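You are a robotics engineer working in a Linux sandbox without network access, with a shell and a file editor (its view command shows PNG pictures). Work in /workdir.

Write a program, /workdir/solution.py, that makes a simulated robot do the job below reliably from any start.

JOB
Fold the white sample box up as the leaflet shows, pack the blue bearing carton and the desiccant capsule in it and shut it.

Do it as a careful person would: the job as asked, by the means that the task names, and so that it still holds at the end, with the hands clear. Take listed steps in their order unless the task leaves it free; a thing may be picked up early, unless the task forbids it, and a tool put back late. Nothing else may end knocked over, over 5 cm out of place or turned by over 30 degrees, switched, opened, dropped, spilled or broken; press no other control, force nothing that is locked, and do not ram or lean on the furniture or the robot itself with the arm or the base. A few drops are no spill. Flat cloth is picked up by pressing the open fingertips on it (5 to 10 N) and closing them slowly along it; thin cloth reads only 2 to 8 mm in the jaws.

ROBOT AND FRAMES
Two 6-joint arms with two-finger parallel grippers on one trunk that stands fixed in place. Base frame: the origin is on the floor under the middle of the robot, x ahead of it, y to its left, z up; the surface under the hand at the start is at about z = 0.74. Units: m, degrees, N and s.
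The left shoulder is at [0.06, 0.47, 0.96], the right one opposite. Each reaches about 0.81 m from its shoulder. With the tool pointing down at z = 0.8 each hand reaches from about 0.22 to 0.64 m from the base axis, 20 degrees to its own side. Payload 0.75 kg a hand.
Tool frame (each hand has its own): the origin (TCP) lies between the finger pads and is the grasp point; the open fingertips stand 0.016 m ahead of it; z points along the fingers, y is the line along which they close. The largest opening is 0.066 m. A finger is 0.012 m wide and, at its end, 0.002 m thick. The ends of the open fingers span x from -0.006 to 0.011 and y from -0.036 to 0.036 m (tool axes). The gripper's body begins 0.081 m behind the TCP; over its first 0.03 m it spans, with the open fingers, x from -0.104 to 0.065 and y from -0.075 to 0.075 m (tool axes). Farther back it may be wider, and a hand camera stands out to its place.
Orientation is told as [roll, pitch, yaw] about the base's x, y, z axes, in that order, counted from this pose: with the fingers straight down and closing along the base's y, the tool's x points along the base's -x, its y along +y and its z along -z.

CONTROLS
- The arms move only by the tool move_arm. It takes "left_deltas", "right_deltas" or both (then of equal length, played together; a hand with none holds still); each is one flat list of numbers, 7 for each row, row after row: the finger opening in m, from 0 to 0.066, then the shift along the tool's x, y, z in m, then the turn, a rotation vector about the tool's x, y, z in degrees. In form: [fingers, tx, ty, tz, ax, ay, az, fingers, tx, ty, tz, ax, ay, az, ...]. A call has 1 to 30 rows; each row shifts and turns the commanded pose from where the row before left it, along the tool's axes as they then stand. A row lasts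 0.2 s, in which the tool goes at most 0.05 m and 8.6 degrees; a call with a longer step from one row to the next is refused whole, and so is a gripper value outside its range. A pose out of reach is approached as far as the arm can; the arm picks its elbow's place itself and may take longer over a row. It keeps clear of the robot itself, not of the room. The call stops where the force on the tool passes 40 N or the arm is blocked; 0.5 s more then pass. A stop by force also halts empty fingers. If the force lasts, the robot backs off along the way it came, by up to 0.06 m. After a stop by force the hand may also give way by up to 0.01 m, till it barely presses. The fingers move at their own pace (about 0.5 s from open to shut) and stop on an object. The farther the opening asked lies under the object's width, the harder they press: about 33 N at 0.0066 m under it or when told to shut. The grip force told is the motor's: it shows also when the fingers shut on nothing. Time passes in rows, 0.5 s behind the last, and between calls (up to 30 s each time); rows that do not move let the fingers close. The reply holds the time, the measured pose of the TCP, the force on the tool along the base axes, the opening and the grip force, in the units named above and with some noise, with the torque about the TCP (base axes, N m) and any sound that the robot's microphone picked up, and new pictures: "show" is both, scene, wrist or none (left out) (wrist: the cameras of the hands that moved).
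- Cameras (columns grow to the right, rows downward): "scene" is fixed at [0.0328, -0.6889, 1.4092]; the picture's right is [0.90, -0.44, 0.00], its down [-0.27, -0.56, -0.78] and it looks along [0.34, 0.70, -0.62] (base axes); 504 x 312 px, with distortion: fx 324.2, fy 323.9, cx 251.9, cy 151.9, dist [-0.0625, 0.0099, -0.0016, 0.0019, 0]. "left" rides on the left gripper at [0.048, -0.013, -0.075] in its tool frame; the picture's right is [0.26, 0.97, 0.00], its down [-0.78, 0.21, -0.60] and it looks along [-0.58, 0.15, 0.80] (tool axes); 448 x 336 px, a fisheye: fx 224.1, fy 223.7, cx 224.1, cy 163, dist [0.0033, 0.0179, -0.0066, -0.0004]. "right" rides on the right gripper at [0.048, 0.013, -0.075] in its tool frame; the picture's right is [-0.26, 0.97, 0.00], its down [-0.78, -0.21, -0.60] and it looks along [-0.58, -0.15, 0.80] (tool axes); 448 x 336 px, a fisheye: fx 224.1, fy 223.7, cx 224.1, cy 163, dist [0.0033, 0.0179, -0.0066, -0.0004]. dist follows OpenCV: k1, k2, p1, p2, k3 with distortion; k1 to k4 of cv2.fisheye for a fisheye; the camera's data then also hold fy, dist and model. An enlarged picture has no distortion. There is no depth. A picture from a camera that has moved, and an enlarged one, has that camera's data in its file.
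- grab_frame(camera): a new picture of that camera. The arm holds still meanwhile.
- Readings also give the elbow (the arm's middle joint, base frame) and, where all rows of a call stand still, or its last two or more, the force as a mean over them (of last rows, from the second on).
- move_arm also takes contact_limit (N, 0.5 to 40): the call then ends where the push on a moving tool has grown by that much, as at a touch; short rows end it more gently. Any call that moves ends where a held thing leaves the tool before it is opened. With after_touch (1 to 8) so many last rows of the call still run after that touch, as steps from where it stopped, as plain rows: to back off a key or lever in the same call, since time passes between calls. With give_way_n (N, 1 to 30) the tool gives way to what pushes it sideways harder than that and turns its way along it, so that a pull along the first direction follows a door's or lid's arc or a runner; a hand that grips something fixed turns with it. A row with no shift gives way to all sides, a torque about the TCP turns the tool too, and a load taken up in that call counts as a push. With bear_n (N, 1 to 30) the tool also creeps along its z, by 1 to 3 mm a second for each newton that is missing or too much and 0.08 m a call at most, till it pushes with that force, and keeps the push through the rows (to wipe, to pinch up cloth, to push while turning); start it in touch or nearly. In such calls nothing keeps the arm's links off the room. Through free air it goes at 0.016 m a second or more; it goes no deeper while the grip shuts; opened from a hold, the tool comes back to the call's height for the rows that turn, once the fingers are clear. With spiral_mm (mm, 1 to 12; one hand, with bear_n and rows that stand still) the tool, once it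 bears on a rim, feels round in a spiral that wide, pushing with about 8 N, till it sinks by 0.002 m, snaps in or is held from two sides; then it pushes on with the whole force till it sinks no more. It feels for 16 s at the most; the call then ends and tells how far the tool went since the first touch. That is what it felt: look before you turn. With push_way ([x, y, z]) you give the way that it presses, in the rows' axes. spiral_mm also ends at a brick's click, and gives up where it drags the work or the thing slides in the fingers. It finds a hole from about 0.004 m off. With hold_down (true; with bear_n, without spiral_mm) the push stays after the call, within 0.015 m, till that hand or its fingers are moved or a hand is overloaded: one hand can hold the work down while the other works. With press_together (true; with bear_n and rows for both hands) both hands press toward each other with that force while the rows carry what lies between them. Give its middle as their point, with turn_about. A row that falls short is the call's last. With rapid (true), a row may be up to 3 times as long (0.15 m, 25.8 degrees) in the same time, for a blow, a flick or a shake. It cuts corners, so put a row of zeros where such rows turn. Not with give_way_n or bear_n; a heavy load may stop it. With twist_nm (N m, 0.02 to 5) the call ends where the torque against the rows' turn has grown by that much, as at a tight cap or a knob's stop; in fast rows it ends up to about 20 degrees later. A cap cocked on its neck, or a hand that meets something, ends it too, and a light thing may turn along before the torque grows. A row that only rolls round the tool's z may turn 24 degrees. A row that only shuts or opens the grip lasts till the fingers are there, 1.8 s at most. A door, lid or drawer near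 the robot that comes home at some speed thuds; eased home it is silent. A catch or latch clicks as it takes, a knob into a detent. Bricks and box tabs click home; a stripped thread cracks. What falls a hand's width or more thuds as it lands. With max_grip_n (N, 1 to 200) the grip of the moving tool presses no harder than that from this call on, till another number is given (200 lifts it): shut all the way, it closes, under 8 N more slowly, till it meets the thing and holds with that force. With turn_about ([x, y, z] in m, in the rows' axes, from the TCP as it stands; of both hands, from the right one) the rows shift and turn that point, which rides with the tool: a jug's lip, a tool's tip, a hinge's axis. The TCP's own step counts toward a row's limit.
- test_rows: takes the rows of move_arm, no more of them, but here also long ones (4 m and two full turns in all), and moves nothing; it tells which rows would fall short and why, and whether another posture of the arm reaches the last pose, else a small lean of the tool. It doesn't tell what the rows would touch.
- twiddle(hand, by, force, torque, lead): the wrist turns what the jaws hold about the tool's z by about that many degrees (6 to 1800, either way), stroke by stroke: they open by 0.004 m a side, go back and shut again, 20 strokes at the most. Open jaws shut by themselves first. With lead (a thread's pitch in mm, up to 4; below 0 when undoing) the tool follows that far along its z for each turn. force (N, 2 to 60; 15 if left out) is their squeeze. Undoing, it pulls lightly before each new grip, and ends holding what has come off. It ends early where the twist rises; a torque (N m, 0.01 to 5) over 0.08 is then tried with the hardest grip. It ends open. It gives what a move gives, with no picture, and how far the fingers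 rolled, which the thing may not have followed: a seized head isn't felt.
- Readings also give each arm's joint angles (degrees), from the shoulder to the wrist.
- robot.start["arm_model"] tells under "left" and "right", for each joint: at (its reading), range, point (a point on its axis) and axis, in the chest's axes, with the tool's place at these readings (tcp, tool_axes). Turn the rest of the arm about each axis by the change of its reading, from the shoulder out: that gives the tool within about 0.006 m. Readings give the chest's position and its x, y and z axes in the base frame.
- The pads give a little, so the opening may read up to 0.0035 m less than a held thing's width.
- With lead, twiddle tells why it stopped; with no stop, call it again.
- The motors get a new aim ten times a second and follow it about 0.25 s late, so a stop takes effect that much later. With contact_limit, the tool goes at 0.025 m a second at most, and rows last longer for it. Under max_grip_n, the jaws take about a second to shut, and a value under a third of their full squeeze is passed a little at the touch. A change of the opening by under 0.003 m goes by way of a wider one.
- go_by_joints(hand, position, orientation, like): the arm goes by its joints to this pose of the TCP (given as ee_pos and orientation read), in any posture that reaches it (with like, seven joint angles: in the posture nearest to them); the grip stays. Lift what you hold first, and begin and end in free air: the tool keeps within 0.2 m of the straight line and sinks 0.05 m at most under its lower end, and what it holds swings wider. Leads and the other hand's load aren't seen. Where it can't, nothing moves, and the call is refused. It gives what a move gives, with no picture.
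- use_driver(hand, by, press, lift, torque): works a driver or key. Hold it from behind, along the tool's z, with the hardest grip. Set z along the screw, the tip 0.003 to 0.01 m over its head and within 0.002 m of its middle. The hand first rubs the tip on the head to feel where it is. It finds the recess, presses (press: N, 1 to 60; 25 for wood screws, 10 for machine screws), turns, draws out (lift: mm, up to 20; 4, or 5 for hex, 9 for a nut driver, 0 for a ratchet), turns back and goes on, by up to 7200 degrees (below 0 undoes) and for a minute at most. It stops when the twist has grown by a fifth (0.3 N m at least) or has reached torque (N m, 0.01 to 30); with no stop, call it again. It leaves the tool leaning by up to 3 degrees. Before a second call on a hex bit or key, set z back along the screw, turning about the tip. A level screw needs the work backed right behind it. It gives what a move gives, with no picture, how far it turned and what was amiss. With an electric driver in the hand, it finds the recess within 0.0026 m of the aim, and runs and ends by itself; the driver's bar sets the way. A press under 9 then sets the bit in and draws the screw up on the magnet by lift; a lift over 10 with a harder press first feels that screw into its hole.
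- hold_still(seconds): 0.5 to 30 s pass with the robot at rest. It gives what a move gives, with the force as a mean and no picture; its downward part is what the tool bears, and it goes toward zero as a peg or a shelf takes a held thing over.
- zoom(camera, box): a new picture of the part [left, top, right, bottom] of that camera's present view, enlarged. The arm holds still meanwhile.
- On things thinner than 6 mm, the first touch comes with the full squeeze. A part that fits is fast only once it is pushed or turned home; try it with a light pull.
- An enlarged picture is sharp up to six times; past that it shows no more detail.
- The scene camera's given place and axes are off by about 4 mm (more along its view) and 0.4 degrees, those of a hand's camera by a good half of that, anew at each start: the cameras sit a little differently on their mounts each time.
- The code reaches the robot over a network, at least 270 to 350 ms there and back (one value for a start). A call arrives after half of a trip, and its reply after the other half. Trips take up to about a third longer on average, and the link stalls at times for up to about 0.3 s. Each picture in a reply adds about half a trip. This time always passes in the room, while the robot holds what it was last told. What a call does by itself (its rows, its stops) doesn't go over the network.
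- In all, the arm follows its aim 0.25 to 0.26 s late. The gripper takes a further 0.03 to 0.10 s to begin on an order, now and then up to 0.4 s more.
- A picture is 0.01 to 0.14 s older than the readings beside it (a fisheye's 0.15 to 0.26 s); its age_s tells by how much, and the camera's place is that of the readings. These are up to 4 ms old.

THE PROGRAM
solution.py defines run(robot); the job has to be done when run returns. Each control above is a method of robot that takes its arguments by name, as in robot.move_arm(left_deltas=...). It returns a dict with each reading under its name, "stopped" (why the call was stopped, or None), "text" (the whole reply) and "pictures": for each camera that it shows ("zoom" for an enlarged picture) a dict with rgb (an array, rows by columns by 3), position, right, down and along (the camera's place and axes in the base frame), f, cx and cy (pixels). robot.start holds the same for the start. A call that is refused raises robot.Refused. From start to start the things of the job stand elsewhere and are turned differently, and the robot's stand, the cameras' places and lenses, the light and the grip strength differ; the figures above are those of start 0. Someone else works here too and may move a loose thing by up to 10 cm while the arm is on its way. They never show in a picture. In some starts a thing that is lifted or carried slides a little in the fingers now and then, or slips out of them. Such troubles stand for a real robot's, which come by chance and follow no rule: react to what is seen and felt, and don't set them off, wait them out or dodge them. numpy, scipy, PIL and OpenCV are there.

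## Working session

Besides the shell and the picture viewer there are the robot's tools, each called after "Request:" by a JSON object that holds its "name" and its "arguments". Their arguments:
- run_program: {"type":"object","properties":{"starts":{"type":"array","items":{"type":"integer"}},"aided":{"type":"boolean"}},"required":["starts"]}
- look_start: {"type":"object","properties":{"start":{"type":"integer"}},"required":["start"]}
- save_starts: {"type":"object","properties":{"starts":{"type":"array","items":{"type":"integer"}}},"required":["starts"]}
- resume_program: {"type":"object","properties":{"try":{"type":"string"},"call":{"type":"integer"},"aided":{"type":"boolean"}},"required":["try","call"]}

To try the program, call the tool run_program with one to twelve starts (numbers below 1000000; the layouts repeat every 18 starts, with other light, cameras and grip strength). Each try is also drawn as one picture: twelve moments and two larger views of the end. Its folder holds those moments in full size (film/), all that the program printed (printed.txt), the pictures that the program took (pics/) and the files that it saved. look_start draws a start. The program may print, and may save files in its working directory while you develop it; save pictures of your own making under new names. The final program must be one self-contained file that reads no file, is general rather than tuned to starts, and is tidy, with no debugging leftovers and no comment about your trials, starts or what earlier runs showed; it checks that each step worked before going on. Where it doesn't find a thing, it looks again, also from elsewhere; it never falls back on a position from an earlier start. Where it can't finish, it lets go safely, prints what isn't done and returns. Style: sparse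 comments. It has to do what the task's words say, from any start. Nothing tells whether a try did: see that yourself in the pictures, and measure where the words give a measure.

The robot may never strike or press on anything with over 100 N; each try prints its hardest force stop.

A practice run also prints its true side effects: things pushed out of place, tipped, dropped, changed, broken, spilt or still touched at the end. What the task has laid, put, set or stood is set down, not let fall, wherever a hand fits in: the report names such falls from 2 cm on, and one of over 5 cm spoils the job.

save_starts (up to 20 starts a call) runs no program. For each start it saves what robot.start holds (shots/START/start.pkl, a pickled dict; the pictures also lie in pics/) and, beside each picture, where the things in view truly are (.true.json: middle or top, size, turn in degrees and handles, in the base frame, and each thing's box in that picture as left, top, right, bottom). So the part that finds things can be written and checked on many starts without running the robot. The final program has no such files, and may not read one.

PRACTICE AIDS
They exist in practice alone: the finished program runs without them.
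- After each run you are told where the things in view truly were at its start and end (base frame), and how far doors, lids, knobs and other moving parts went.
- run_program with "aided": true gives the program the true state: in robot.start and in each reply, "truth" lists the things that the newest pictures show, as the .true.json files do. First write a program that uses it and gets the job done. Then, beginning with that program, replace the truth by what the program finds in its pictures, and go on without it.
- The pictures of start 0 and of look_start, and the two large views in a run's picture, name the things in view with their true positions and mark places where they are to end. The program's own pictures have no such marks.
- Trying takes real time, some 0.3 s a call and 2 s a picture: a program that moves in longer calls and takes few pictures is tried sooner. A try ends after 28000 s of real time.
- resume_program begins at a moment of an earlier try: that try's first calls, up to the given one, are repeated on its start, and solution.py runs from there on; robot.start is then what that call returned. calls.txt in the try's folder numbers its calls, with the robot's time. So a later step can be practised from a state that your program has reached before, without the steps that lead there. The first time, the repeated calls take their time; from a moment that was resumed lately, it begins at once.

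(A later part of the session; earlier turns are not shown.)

```bash
cd /workdir; ls; wc -l src/*.py; cat build.py
```

```text
build.py
my
pics
runs
shots
solution.py
src
start0
   111 src/10_kin.py
   112 src/20_model.py
   229 src/30_cam.py
    39 src/35_hand.py
   181 src/40_robot.py
   357 src/50_track.py
    95 src/55_items.py
   412 src/60_job.py
   449 src/70_plan.py
  1985 total
import sys,glob
s=''.join(open(f).read() for f in sorted(glob.glob('/workdir/src/*.py')))
if len(sys.argv)>1:
    s+='\n'+open('/workdir/my/dev.py').read()+'\n'+open(sys.argv[1]).read()
open('/workdir/solution.py','w').write(s.rstrip()+'\n')
compile(s,'solution.py','exec')
```

```bash
cd /workdir; cat src/60_job.py
```

```text
# ---------------------------------------------------------------- folding

SIDES = {"far": 1, "near": -1}
OWN_SIDE = {"left": 1, "right": -1}
SIDE_HINGE, SIDE_WIDTH = 76.5, 48.7
FOOT = vec(81.6, 1.4)
HOLD = 14.0


def arc(first, last, step=15.0):
    return np.linspace(first, last, int(np.ceil(abs(last - first) / step)) + 1)


def cos(a):
    return np.cos(a * DEG)


def sin(a):
    return np.sin(a * DEG)


def way(a):
    return vec(cos(a), sin(a))


class Folder:
    """The moves that fold the box."""

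    def __init__(self, robot):
        self.rig = Rig(robot)
        self.box = None

    def at(self, p, R, gap=0.0, finger=None, force=(0, 0, 0)):
        """A pose in the box frame (mm). With finger, p is for the fingertip that lies toward that direction."""
        p = vec(*p)
        if finger is not None:
            p = p - R[:, 1] * np.sign(R[:, 1] @ finger) * gap / 2
        if p[2] - abs(R[2, 1]) * gap / 2 < -2:
            raise Trouble("a fingertip would be under the table")
        return Pose(self.box.at(*p), self.box.R @ R, gap * MM, self.box.R @ vec(*force))

    def move(self, hand, path, **how):
        return self.rig.move(**how, **{hand: path})

    def go(self, hand, pose, height=90):
        """Up, across and down to a pose, with the fingertips at least that many mm over the table on the way."""
        here = self.rig.arms[hand].goal.but(force=np.zeros(3))
        near = np.linalg.norm((here.p - pose.p)[:2]) < 0.03 and np.linalg.norm(rotvec(here.R @ pose.R.T)) < 20 * DEG
        z = max(TABLE + height * MM * (not near), min(here.p[2], pose.p[2]))
        rise, over = [q.shifted(EZ * max(0, z - q.p[2])) for q in (here, pose)]
        arm = self.rig.arms[hand]
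        while rise.p[2] > here.p[2] + 0.01 and not arm.reaches(rise.shifted(EZ * 0.01)):
            rise = rise.shifted(-EZ * 0.01)
        midway = rise.toward(over, 0.5).but(R=forward(hand, (arm.joints(rise) + arm.joints(over)) / 2)[1])
        self.move(hand, [here, rise, midway, over, pose], free=True)

    def stand_by(self, hand):
        s = OWN_SIDE[hand]
        self.go(hand, Pose((0.3, s * 0.27, TABLE + 0.2), aim(0), OPEN))

    def hold(self, hand, pose):
        """Comes down on the box and presses it on the table."""
        touch, here = pose.but(force=np.zeros(3)), self.rig.arms[hand].goal
        if np.linalg.norm(here.p - pose.p) < 0.03:
            self.move(hand, [here.but(force=np.zeros(3)).shifted(EZ * 0.008), touch.shifted(EZ * 0.01)], step=10)
        else:
            self.go(hand, touch.shifted(EZ * 0.015))
        self.move(hand, [touch, pose], step=5)

    def drag(self, x, y, yaw, check):
        """Slides the blank with a finger of each hand pressed on it, till the one that trails has come far enough."""
        start, goal = vec(self.box.x, self.box.y, self.box.yaw), vec(x, y, yaw * DEG)
        back = -105 if self.box.x > 0.33 else -60

        def fingers(t, z=3, force=0.0):
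            box = Box(*start + (goal - start) * t)
            left, right = box.at(0, 140, z), box.at(0, back, z)
            out = (left - SHOULDER["left"])[:2]
            lean = unit(out) * np.interp(np.linalg.norm(out), [0.55, 0.75], [18, 48])
            return {"left": Pose(left, aim(90, *lean), 0, -EZ * force), "right": Pose(right, aim(0, 0, 15), 0, -EZ * force)}

        for hand, pose in fingers(0, 18).items():
            self.go(hand, pose)
        check()
        self.rig.move(step=5, **{h: [fingers(0)[h], fingers(0, force=7)[h]] for h in HANDS})
        began = {h: arm.pose.p for h, arm in self.rig.arms.items()}
        ways = {h: fingers(1)[h].p - fingers(0)[h].p for h in HANDS}
        longest = max(map(np.linalg.norm, ways.values()))
        sent = come = 0.0
        while (1 - come) * longest > 0.002 and (sent - come) * longest < 0.035:
            stages = [fingers(t, force=7) for t in np.linspace(sent, sent + 1 - come, 5)[1:]]
            self.rig.move(step=7, turn=3, rest=1, **{h: [stage[h] for stage in stages] for h in HANDS})
            sent += 1 - come
            come = min((self.rig.arms[h].pose.p - began[h]) @ way / (way @ way)
                       for h, way in ways.items() if np.linalg.norm(way) > longest / 2)
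        eased = {h: arm.goal.but(p=np.r_[arm.pose.p[:2], arm.goal.p[2]]) for h, arm in self.rig.arms.items()}
        self.rig.move(step=10, **{h: [p, p.but(force=np.zeros(3)).shifted(EZ * 0.03)] for h, p in eased.items()})
        self.box.x, self.box.y, self.box.yaw = goal

    def pull(self, x, y, yaw):
        """Slides the box by its rolled front wall."""
        def pose(z, gap):
            return self.at((0, 78.2, z), aim(0), gap)

        self.go("left", pose(62, 36), height=70)
        self.move("left", [pose(22, 36), pose(22, 0)], step=12, rest=1)
        self.box.x, self.box.y, self.box.yaw = x, y, yaw * DEG
        self.move("left", pose(23, 0), step=12, turn=3, rest=1)
        self.move("left", [pose(23, 30), pose(66, 30)], step=12)

    def beside(self, s, x, y, z, lean=6, push=0.0, lift=0.0, gap=66, away=1):
        """The right hand with its outer finger at a side wall, pushing inward and lifting."""
        return self.at((s * x, y, z), aim(-90, -s * lean, away), gap, s * EX, (-s * push, 0, lift))

    def brace(self, s, y, push=0.0):
        return self.at((-s * 22, y, 3), aim(0, 0, -40), force=(s * push, 0, -HOLD))

    def crease_side(self, side):
        """Lifts the far edge of the blank by friction, with the card behind that side's crease held down."""
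        y, edge = -5, SIDE_HINGE + SIDE_WIDTH
        if side == "far":
            hinge, top, push, step = SIDE_HINGE, 40, 10, 3
            held = lambda force: self.brace(1, 25, force / 2)
        else:
            hinge, top, push, step = -SIDE_HINGE, 31, 7, 6
            held = lambda force: self.at((-106, 20, 3), aim(0, -12, -20), force=(force / 3, 0, -12))

        def pose(x, z, push=0.0, lift=0.0):
            return self.beside(1, x, y, z, push=push, lift=lift, away=np.interp(self.box.x, [0.35, 0.38], [1, 5]))

        def on_edge(a, push):
            r = edge - hinge
            return pose(hinge + r * cos(a) - 0.6, max(0, r * sin(a) - 2), push * cos(a), 100 / r - push * sin(a))

        self.go("right", pose(edge + 6, 15), height=70)
        self.hold("left", held(0))
        self.move("right", [pose(edge + 6, 0), pose(edge + 6, 0, 0, -1.5), pose(edge, 0, 3, -1.5)], step=5)
        ramp = np.linspace(3, push, 4)
        self.rig.move(right=[pose(edge, 0, f, -3) for f in ramp], left=[held(f) for f in ramp])
        self.move("right", [on_edge(a, push) for a in arc(2, top, 7)], step=step)
        self.rig.move(right=[on_edge(a, 2) for a in arc(top, 6, 7)] + [pose(edge + 8, 22), pose(edge + 8, 40)],
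                      left=held(0), step=10)
        self.move("left", held(0).but(force=np.zeros(3)).shifted(EZ * 0.025), step=5)

    def raise_side(self, side):
        """Pushes a side wall far past upright, twice: a crease keeps only about half of its bend."""
        s, y, start = SIDES[side], -5, min(self.box.angles[side], 72)

        def on_edge(a, push, clear=0.0):
            below = np.clip(SIDE_WIDTH * sin(a) - 2, 0, 7 + a / 18)
            return self.beside(s, SIDE_HINGE + SIDE_WIDTH * cos(a) - below * 0.2 + clear, y,
                               SIDE_WIDTH * sin(a) - below, push=push * cos(a / 2), lift=push / 3)

        def on_face(a, push):
            return self.beside(s, SIDE_HINGE + 41 * cos(a) + 1.4 * sin(a), y, 1.4 + 41 * sin(a) - 1.4 * cos(a),
                               np.interp(a, [120, 160], [12, 6]), push * sin(a), push * cos(a), 30,
                               np.interp(a, [120, 150], [8, 15]))

        self.go("right", on_edge(start, 0, 8), height=70)
        self.hold("left", self.brace(s, 25))
        self.move("right", [on_edge(start, 3)] + [on_edge(a, 4) for a in arc(start + 4, 76)], step=5)
        for top, push in ((150, 8), (160, 13)):
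            press = [on_face(135 + (top - 135) * t, 3 + (push - 3) * t) for t in np.linspace(0, 1, int(push * 0.7))[1:]]
            self.move("right", [on_face(a, 3) for a in arc(85, 135)] + press, step=8, rest=1)
            self.move("right", [on_face(a, 0) for a in arc(130, 65, 22)], step=12)
        self.move("right", self.beside(s, 105, y, 70, 10, gap=30))
        self.box.angles[side] = 85

    def fold_ear(self, hand, side, end):
        """Sweeps an ear round its crease, nearly onto its side wall, with the outer one of the open fingers."""
        s, e = SIDES[side], 1 if end == "front" else -1
        a = self.box.angles[side]
        up, inward = vec(s * cos(a), 0, sin(a)), vec(-s * sin(a), 0, cos(a))

        def pose(b, clear=5.0, z=29):
            along, ahead = e * EY * cos(b) + inward * sin(b), unit((inward * cos(b) - e * EY * sin(b)) * vec(1, 1, 0))
            p = vec(s * SIDE_HINGE, e * 78.2, 1.4) + along * 39
            p = p + up * (z - p[2]) / up[2] - ahead * clear
            return self.at(p, aim(90 * e, -s * np.interp(b, [0, 130], [8, -3]), -(16 + 7 * s) if e > 0 else 22), 40, s * EX, ahead * (b > 0))

        start = min(self.box.angles[f"{side} {end} ear"], 45)
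        self.go(hand, pose(start, 11 + 20 * cos(a)), height=75)
        self.move(hand, [pose(b) for b in arc(start + 10, 160)], step=8, rest=1)
        back = [pose(b).but(force=np.zeros(3)) for b in arc(135, 55, 20)]
        self.move(hand, back + [back[-1].shifted(EZ * 0.055)], step=15)
        self.box.angles[f"{side} {end} ear"] = 80

    def straighten_side(self, hand, side, y):
        s, a = SIDES[side], self.box.angles[side]

        def pose(x, push=0.0):
            return self.at((s * x, y, 32), aim(90 * np.sign(y), -s * 6, -(16 + 7 * s) * np.sign(y)), 45, s * EX, (-s * push, 0, 0))

        clear = SIDE_HINGE + SIDE_WIDTH * cos(a) + 9
        self.go(hand, pose(clear), height=75)
        self.move(hand, [pose(81, 2)], step=8, rest=1)
        self.move(hand, [pose(clear - 6), pose(clear - 6).shifted(EZ * 0.05)], step=12)

    def prise(self, end, push, top):
        """Lifts an end of the blank by friction on its cut edge, till it stays high enough for a finger to get under."""
        hand, e, edge, r, tilt = ("left", 1, 185.9, 52, 0) if end == "front" else ("right", -1, 324.7, 200, 1)

        def pose(y, z, push=0.0, lift=0.0, a=0):
            return self.at((0, e * (edge + y), z), aim(0, 0, -e * (10 + a * tilt)), 66, e * EY, (0, -e * push, lift))

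        self.go(hand, pose(7, 15), height=75)
        self.move(hand, [pose(7, 0), pose(7, 0, 0, -1.5), pose(0, 0, 3, -1.5)], step=5)
        lifting = [pose(r * cos(a) - r, r * sin(a) - 1.5, push * (1 - a / 105), 50 / r, a) for a in arc(top / 4, top, top / 4)]
        self.move(hand, [pose(0, 0, 4, -1 - push), pose(0, 0, push, -1 - push), pose(0, 3, push)] + lifting, step=4, turn=3)
        self.move(hand, [pose(r * cos(a) - r + out, r * sin(a), a=top) for a, out in ((top * 0.65, 5), (top * 0.55, 35))], step=8)

    def scoop(self, e, x, y, z, force=(0, 0, 0), yaw=0):
        """An open hand laid low at one end of the box, so that its lower finger is a ramp; y counts outward."""
        return self.at((x, e * y, z), aim(yaw, 0, -54 * e), 66, e * EY, vec(*force) * (1, e, 1))

    def swung(self, e, hinge, a, r, force=0.0):
        return self.scoop(e, 0, hinge + r * cos(a), 1.4 + r * sin(a), (0, -force * sin(a), force * cos(a)))

    def raise_front(self):
        self.go("left", self.scoop(1, 0, 212, 12), height=25)
        self.move("left", [self.scoop(1, 0, y, z, (0, -f, f / 2)) for y, z, f in
                           ((205, 2, 0), (174, 2, 0), (168, 11, 1), (155, 20, 2))], step=5)
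        self.move("left", [self.swung(1, 81.6, a, 60, 2) for a in arc(28, 94)], step=8)
        self.move("left", [self.swung(1, 81.6, a, r) for a, r in ((60, 62), (35, 70), (18, 125), (25, 140))], step=15)
        self.box.angles["front"] = 45

    def on(self, panel, p, gap, angles=None, yaw=0, slant=0, force=(0, 0, 0)):
        """The jaws round a panel from the lid's free end; p in mm on the flat blank, the creases at those angles."""
        R, t = self.box.copy(angles).frames()[panel]
        return Pose(t + R @ vec(*p) * MM, R @ rz(slant * DEG) @ aim(yaw, 0, 90), gap * MM, R @ vec(*force))

    def raise_back(self):
        def held(back, lid, gap=0, y=-268, pull=0.0):
            return self.on("lid", (0, y, 0), gap, {"back": back, "lid": lid}, force=(0, -pull, 0))

        self.go("right", self.scoop(-1, 0, 350, 8), height=25)
        self.move("right", [self.scoop(-1, 0, 340, 5), self.scoop(-1, 0, 305, 5), self.swung(-1, 81.6, 15, 200), self.swung(-1, 81.6, 30, 187)], step=12)
        self.move("right", [held(15, 22, 30), held(15, 22)], step=12, rest=1)
        self.move("right", [held(a, np.interp(a, [15, 60], [22, 4]), pull=3) for a in arc(25, 92)], step=15, rest=1)
        self.move("right", [held(a, 4) for a in arc(80, 40)] + [held(40, 4, 45), held(40, 4, 45, -345)], step=20)
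        self.box.angles.update(back=40, lid=5)

    def fold_wing(self, side):
        """Takes a wing by its corner and turns it as far as the finger on its inside allows."""
        s, wing, start = SIDES[side], side + " wing", self.box.angles[side + " wing"]
        slant = 15 + 5 * s

        def held(a, gap=0, out=0):
            return self.on(wing, (s * (100 + out * sin(slant)), -250 - out * cos(slant), 0), gap, {wing: a}, 90 + 90 * s, slant * s)

        self.go("right", held(start, 50, 45), height=200)
        self.move("right", [held(start, 50), held(start)], step=15, rest=1)
        self.move("right", [held(a) for a in arc(start + 10, 122 + slant)], step=10, rest=1)
        self.move("right", [held(a) for a in arc(120, 65)] + [held(65, 20), held(65, 20, 45)], step=15)
        self.box.angles[wing] = 68

    def flatten_wing(self, side):
        """With one finger behind the lid, wipes the wing inward with the other and pinches it flat."""
        s, wing, start = SIDES[side], side + " wing", self.box.angles[side + " wing"]

        def pose(a, y=-250, clear=0.0, shut=False):
            behind = np.interp(a, [45, 90, 135, 180], [12, 11, 7.5, 1.4]) + clear
            # The lid gives way sideways under the wipe, the more so the stiffer the wing already stands.
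            shove = np.interp(a, [start + 10, 135], [0, np.interp(start, [70, 80], [7, 15])]) * (not clear)
            x, z = vec(71.9 - shove, 0) + 29 * way(a) + behind * way(a - 90)
            gap = max(z, 4) + 2
            return self.on("lid", (s * x, y, gap / 2 - 2), 0 if shut else gap, force=(-2 * s * sin(a) * (not clear), 0, 0))

        self.go("right", pose(start, -295, 10).but(gap=0.05), height=150)
        self.move("right", [pose(start, clear=10).but(gap=0.05), pose(start, clear=5)], step=15)
        self.move("right", [pose(a) for a in arc(start + 10, 160)] + [pose(175, shut=True)], step=6, rest=3)
        self.move("right", [pose(a, clear=2) for a in arc(165, 70, 20)] + [pose(70, -295, 5)], step=12)
        self.box.angles[wing] = 90

    def fold_flap(self):
        def held(a, gap=0, out=0):
            lowered = {n: self.box.angles[n] * np.interp(a, [0, 100], [1, 0.6]) for n in ("back", "lid")}
            return self.on("flap", (0, -297 - out, 0), gap, lowered | {"flap": a})

        start = self.box.angles["flap"]
        self.go("right", held(start, 50, 45), height=200)
        self.move("right", [held(start, 50), held(start)], step=15, rest=1)
        self.move("right", [held(a) for a in arc(start + 10, 115)], step=12, rest=1)
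        self.move("right", [held(a) for a in arc(100, 50)] + [held(50, 30), held(50, 30, 55)], step=15)
        self.box.angles["flap"] = 55

    def crease_top(self):
        """Clamps the inner wall together with the wall's top, so that only the crease below them can take the bend."""
        def held(wall, heading, gap=0, out=0, push=0.0):
            tip = FOOT + 49.1 * way(wall) + (out - 1) * way(heading)
            return self.at((0, *tip), aim(0, 0, heading - 90), gap, force=(0, *way(heading) * -push))

        wall = self.box.angles["front"]
        heading = np.clip(wall + self.box.angles["top"] + self.box.angles["inner"] - 15, 60, 112)
        self.go("left", held(wall, heading, 60, 72), height=90)
        self.move("left", [held(wall, heading, 60, 10)] + [held(wall, heading, gap) for gap in (50, 50, 30, 12, 0)], step=10, rest=2)
        twist = ([held(wall + (4 - wall) * t, heading + (106 - heading) * t, 0, 2 * t, 2 + 4 * t) for t in np.linspace(0, 1, 6)[1:]]
                 + [held(4, a, 0, 2, 7) for a in (110, 114, 117)])
        self.move("left", list(filter(self.rig.left.reaches, twist)), step=5, turn=4, rest=1)
        self.move("left", [held(a, 104, 0, 3) for a in (20, 35, 50)] + [held(50, 104, 24, out) for out in (3, 65)], step=12)
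        self.box.angles.update(front=28, top=50, inner=min(self.box.angles["inner"], 30))

    def roll_front(self):
        """Folds the wall's top and the inner wall down with one finger while the other keeps the front wall upright."""
        def by_front(wall, gap=66, out=0):
            tip = FOOT + 36 * way(wall) + 1.4 * way(wall - 90) + out * way(34)
            return self.at((0, *(tip - gap / 2 * way(-56))), aim(0, 0, -56), gap, force=(0, -1.5 * (not out), 0))

        def jaws(heading, r, lean, wall, inward, down):
            """One fingertip on the inner wall, r mm from its crease; the other just outside the front wall."""
            top = wall + np.interp(heading - wall, [0, 30, 65, 115, 170], [0, 12, 40, 85, 85])
            tip = FOOT + 49.1 * way(wall) + 6.7 * way(top) + r * way(heading) + 1.4 * way(heading - 90)
            outer = way(min(wall, 88) - 90)
            gap = min(66, ((FOOT - tip) @ outer + 1.4) / (way(-lean) @ outer))
            return self.at((0, *(tip + way(-lean) * gap / 2)), aim(0, 0, -lean), gap, force=(0, -inward, -down))

        under = np.clip(1.35 * self.box.angles["front"] - 24, 3, 60)
        self.go("left", by_front(under, out=65), height=75)
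        self.move("left", [by_front(under, out=5)] + [by_front(a) for a in arc(under, 88)], step=10)
        # Pressed close to the two creases, the card bends at the upper one; pressed far out, at the inner one.
        self.move("left", [by_front(88, gap) for gap in (56, 46, 38)] + [jaws(165, 12, 46, 90, 1, 8), jaws(190, 12, 42, 90, 1, 9)],
                  step=3.5, turn=3)
        self.move("left", [jaws(182, 28, 30, 88, 1, 3), jaws(185, 42, 20, 88, 1, 3), jaws(203, 42, 12, 88, 1, 3),
                           jaws(222, 42, 5, 89, 0, 3), jaws(240, 43, 0, 90, 0, 3)], step=4, turn=3)

    def pinch_front(self):
        """Squeezes the inner wall home by its lower edge, then works it down till its tabs click in their slots."""
        def pose(gap, z, down=0.0):
            return self.at((0, 83.5 - max(gap, 10) / 2, z), aim(0), gap, force=(0, 0, -down))

        for down in (3, 7, 0):
            self.move("left", [pose(29, 5, down)] * 3 + [pose(gap, 6) for gap in (24, 20, 15, 0)], step=4, rest=2)
            if self.rig.left.gap < 0.012:
                break
        else:
            self.move("left", [self.at((0, 72, z), aim(0), 66) for z in (10, 10, 10, 60)], step=10)
            self.box.angles.update(front=52, top=45, inner=45)
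            raise Trouble("the inner wall does not come home")
        for down in (16, 20, 20):
            self.move("left", [pose(13, 6), pose(13, 19), pose(13, 17)] + [pose(0, 17)] * 3 + [pose(0, 17, down)] * 3
                      + [pose(7, 17, 10)] * 3, step=5)
            if self.rig.clicks >= 2:
                break
        self.move("left", [self.at((0, 78, z), aim(0), 26) for z in (10, 66)], step=15)
        self.box.angles.update(front=90, top=80, inner=100)

    def seat_tabs(self):
        def pose(z, force=0.0):
            return self.at((0, 76.5, z), aim(90), force=(0, 0, -force))

        self.go("left", pose(62), height=66)
        self.move("left", [pose(53)] + [pose(52, f) for f in arc(3, 18, 2.5)], step=4, rest=1)
        self.move("left", [pose(52), pose(70)], step=10)
        self.box.angles.update(top=90, inner=90)

    def behind_lid(self, back, lid, u, force=(0, 0)):
        """The right hand's upper finger on the outside of the lid, u mm from its crease; the lower one backs the wall."""
        tip = (FOOT + 49.1 * way(back) + u * way(back + lid) + 1.4 * way(back + lid - 90)) * (-1, 1)
        inside = np.clip((u * sin(lid) - 1.4 * cos(lid) + 2.9) / 62, 0, 1)
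        lean = min(np.interp(back, [35, 55], [54, 74]), 180 - back - np.arcsin(inside) / DEG)
        return self.at((0, *(tip - 31 * way(lean))), aim(0, 0, lean), 62, force=(0, *force))

    def pushing_lid(self, back, lid, u, more=0.0):
        force = (110 / u if lid > 25 else 110 / (u + 49)) + more
        return self.behind_lid(back, lid, u, force * vec(sin(back + lid), cos(back + lid)))

    def lower_lid(self):
        """The back wall must stand before the lid tips, or the wings land on the ears."""
        back, lid = self.box.angles["back"], self.box.angles["lid"]
        u = np.interp(back + lid, [35, 65], [140, 55])
        first = self.behind_lid(back - 5, lid, u)
        self.hold("left", self.at((0, 77, 52), aim(0, 0, -40), force=(0, -1, -10)))
        self.go("right", first.shifted(self.box.R @ -EY * (40 + (153 - u) * max(0, cos(back + lid - 5))) * MM), height=200)
        # Sliding toward the lid's crease under load would bend that crease, so the finger gets there early.
        rising = [self.pushing_lid(back + (90 - back) * t, lid + max(22 - lid, 0) * t, u)
                  for t, u in ((0.15, (u + 55) / 2), (0.35, 55), (0.5, 55), (0.7, 56), (0.85, 57), (1, 57))]
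        self.move("right", [first] + rising, step=10, turn=5)
        lid = max(lid, 42)
        self.move("right", [self.pushing_lid(90, a, 52) for a in arc(lid - 15, lid, 8)], step=5, turn=3, rest=1)
        if np.linalg.norm(self.rig.right.pose.p - self.rig.right.goal.p) > 0.012:
            raise Trouble("the lid is caught")
        self.box.angles.update(back=90, lid=lid)

    def tuck_flap(self):
        """A fingertip on the flap's face bends it in and goes down with it, while the right hand lowers the lid."""
        def on_flap(lid, flap, clear=0.0):
            R, t = self.box.copy({"back": 90, "lid": lid, "flap": flap}).frames()["flap"]
            push = 0 if clear else np.interp(flap, [50, 110], [0.5, 3])
            return Pose(t + R @ vec(0, -310, -3.5 - clear) * MM, self.box.R @ aim(0, 0, -45), 0, R @ EZ * push)

        lean, lid, flap = aim(0, 0, -45), self.box.angles["lid"], np.clip(self.box.angles["flap"], 25, 52)
        self.move("left", [self.at((0, 77, 54), lean), self.at((0, 105, 75), lean), self.at((0, 105, 165), lean),
                           on_flap(lid, flap, 14)], step=20)
        stages = [(max(lid, a), b, more) for a, b, more in ((43, flap + 3, 0), (46, 75, 0), (51, 92, 1), (58, 101, 2), (67, 103, 3))]
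        self.rig.move(left=[on_flap(lid, flap) for lid, flap, _ in stages],
                      right=[self.pushing_lid(90, lid + 1, 52, more) for lid, _, more in stages], step=4, turn=2)
        self.rig.move(left=[on_flap(74, 101), on_flap(79, 98)],
                      right=[self.pushing_lid(90, a, 52, more) for a, more in ((76, 4), (80, 3))], step=3, turn=2, rest=1)
        self.move("left", [self.at((0, 90, 64), lean), self.at((0, 95, 100), lean)], step=6)
        self.box.angles.update(lid=88, flap=90)

    def press_lid(self):
        """One finger presses the lid down till the other meets the top of the front wall."""
        def pose(z, force=0.0):
            return self.at((0, 61, z), aim(0), 32, force=(0, 0, -force))

        self.move("left", [pose(100), pose(75, 1), pose(52, 5)], step=5, rest=2)
        here = self.rig.right.goal.but(force=np.zeros(3))
        self.move("right", [here.shifted(self.box.R @ vec(0, -0.02, 0.02)), here.shifted(self.box.R @ vec(0, -0.05, 0.08))], step=10)
        self.move("left", [pose(60), pose(110)], step=6)
```

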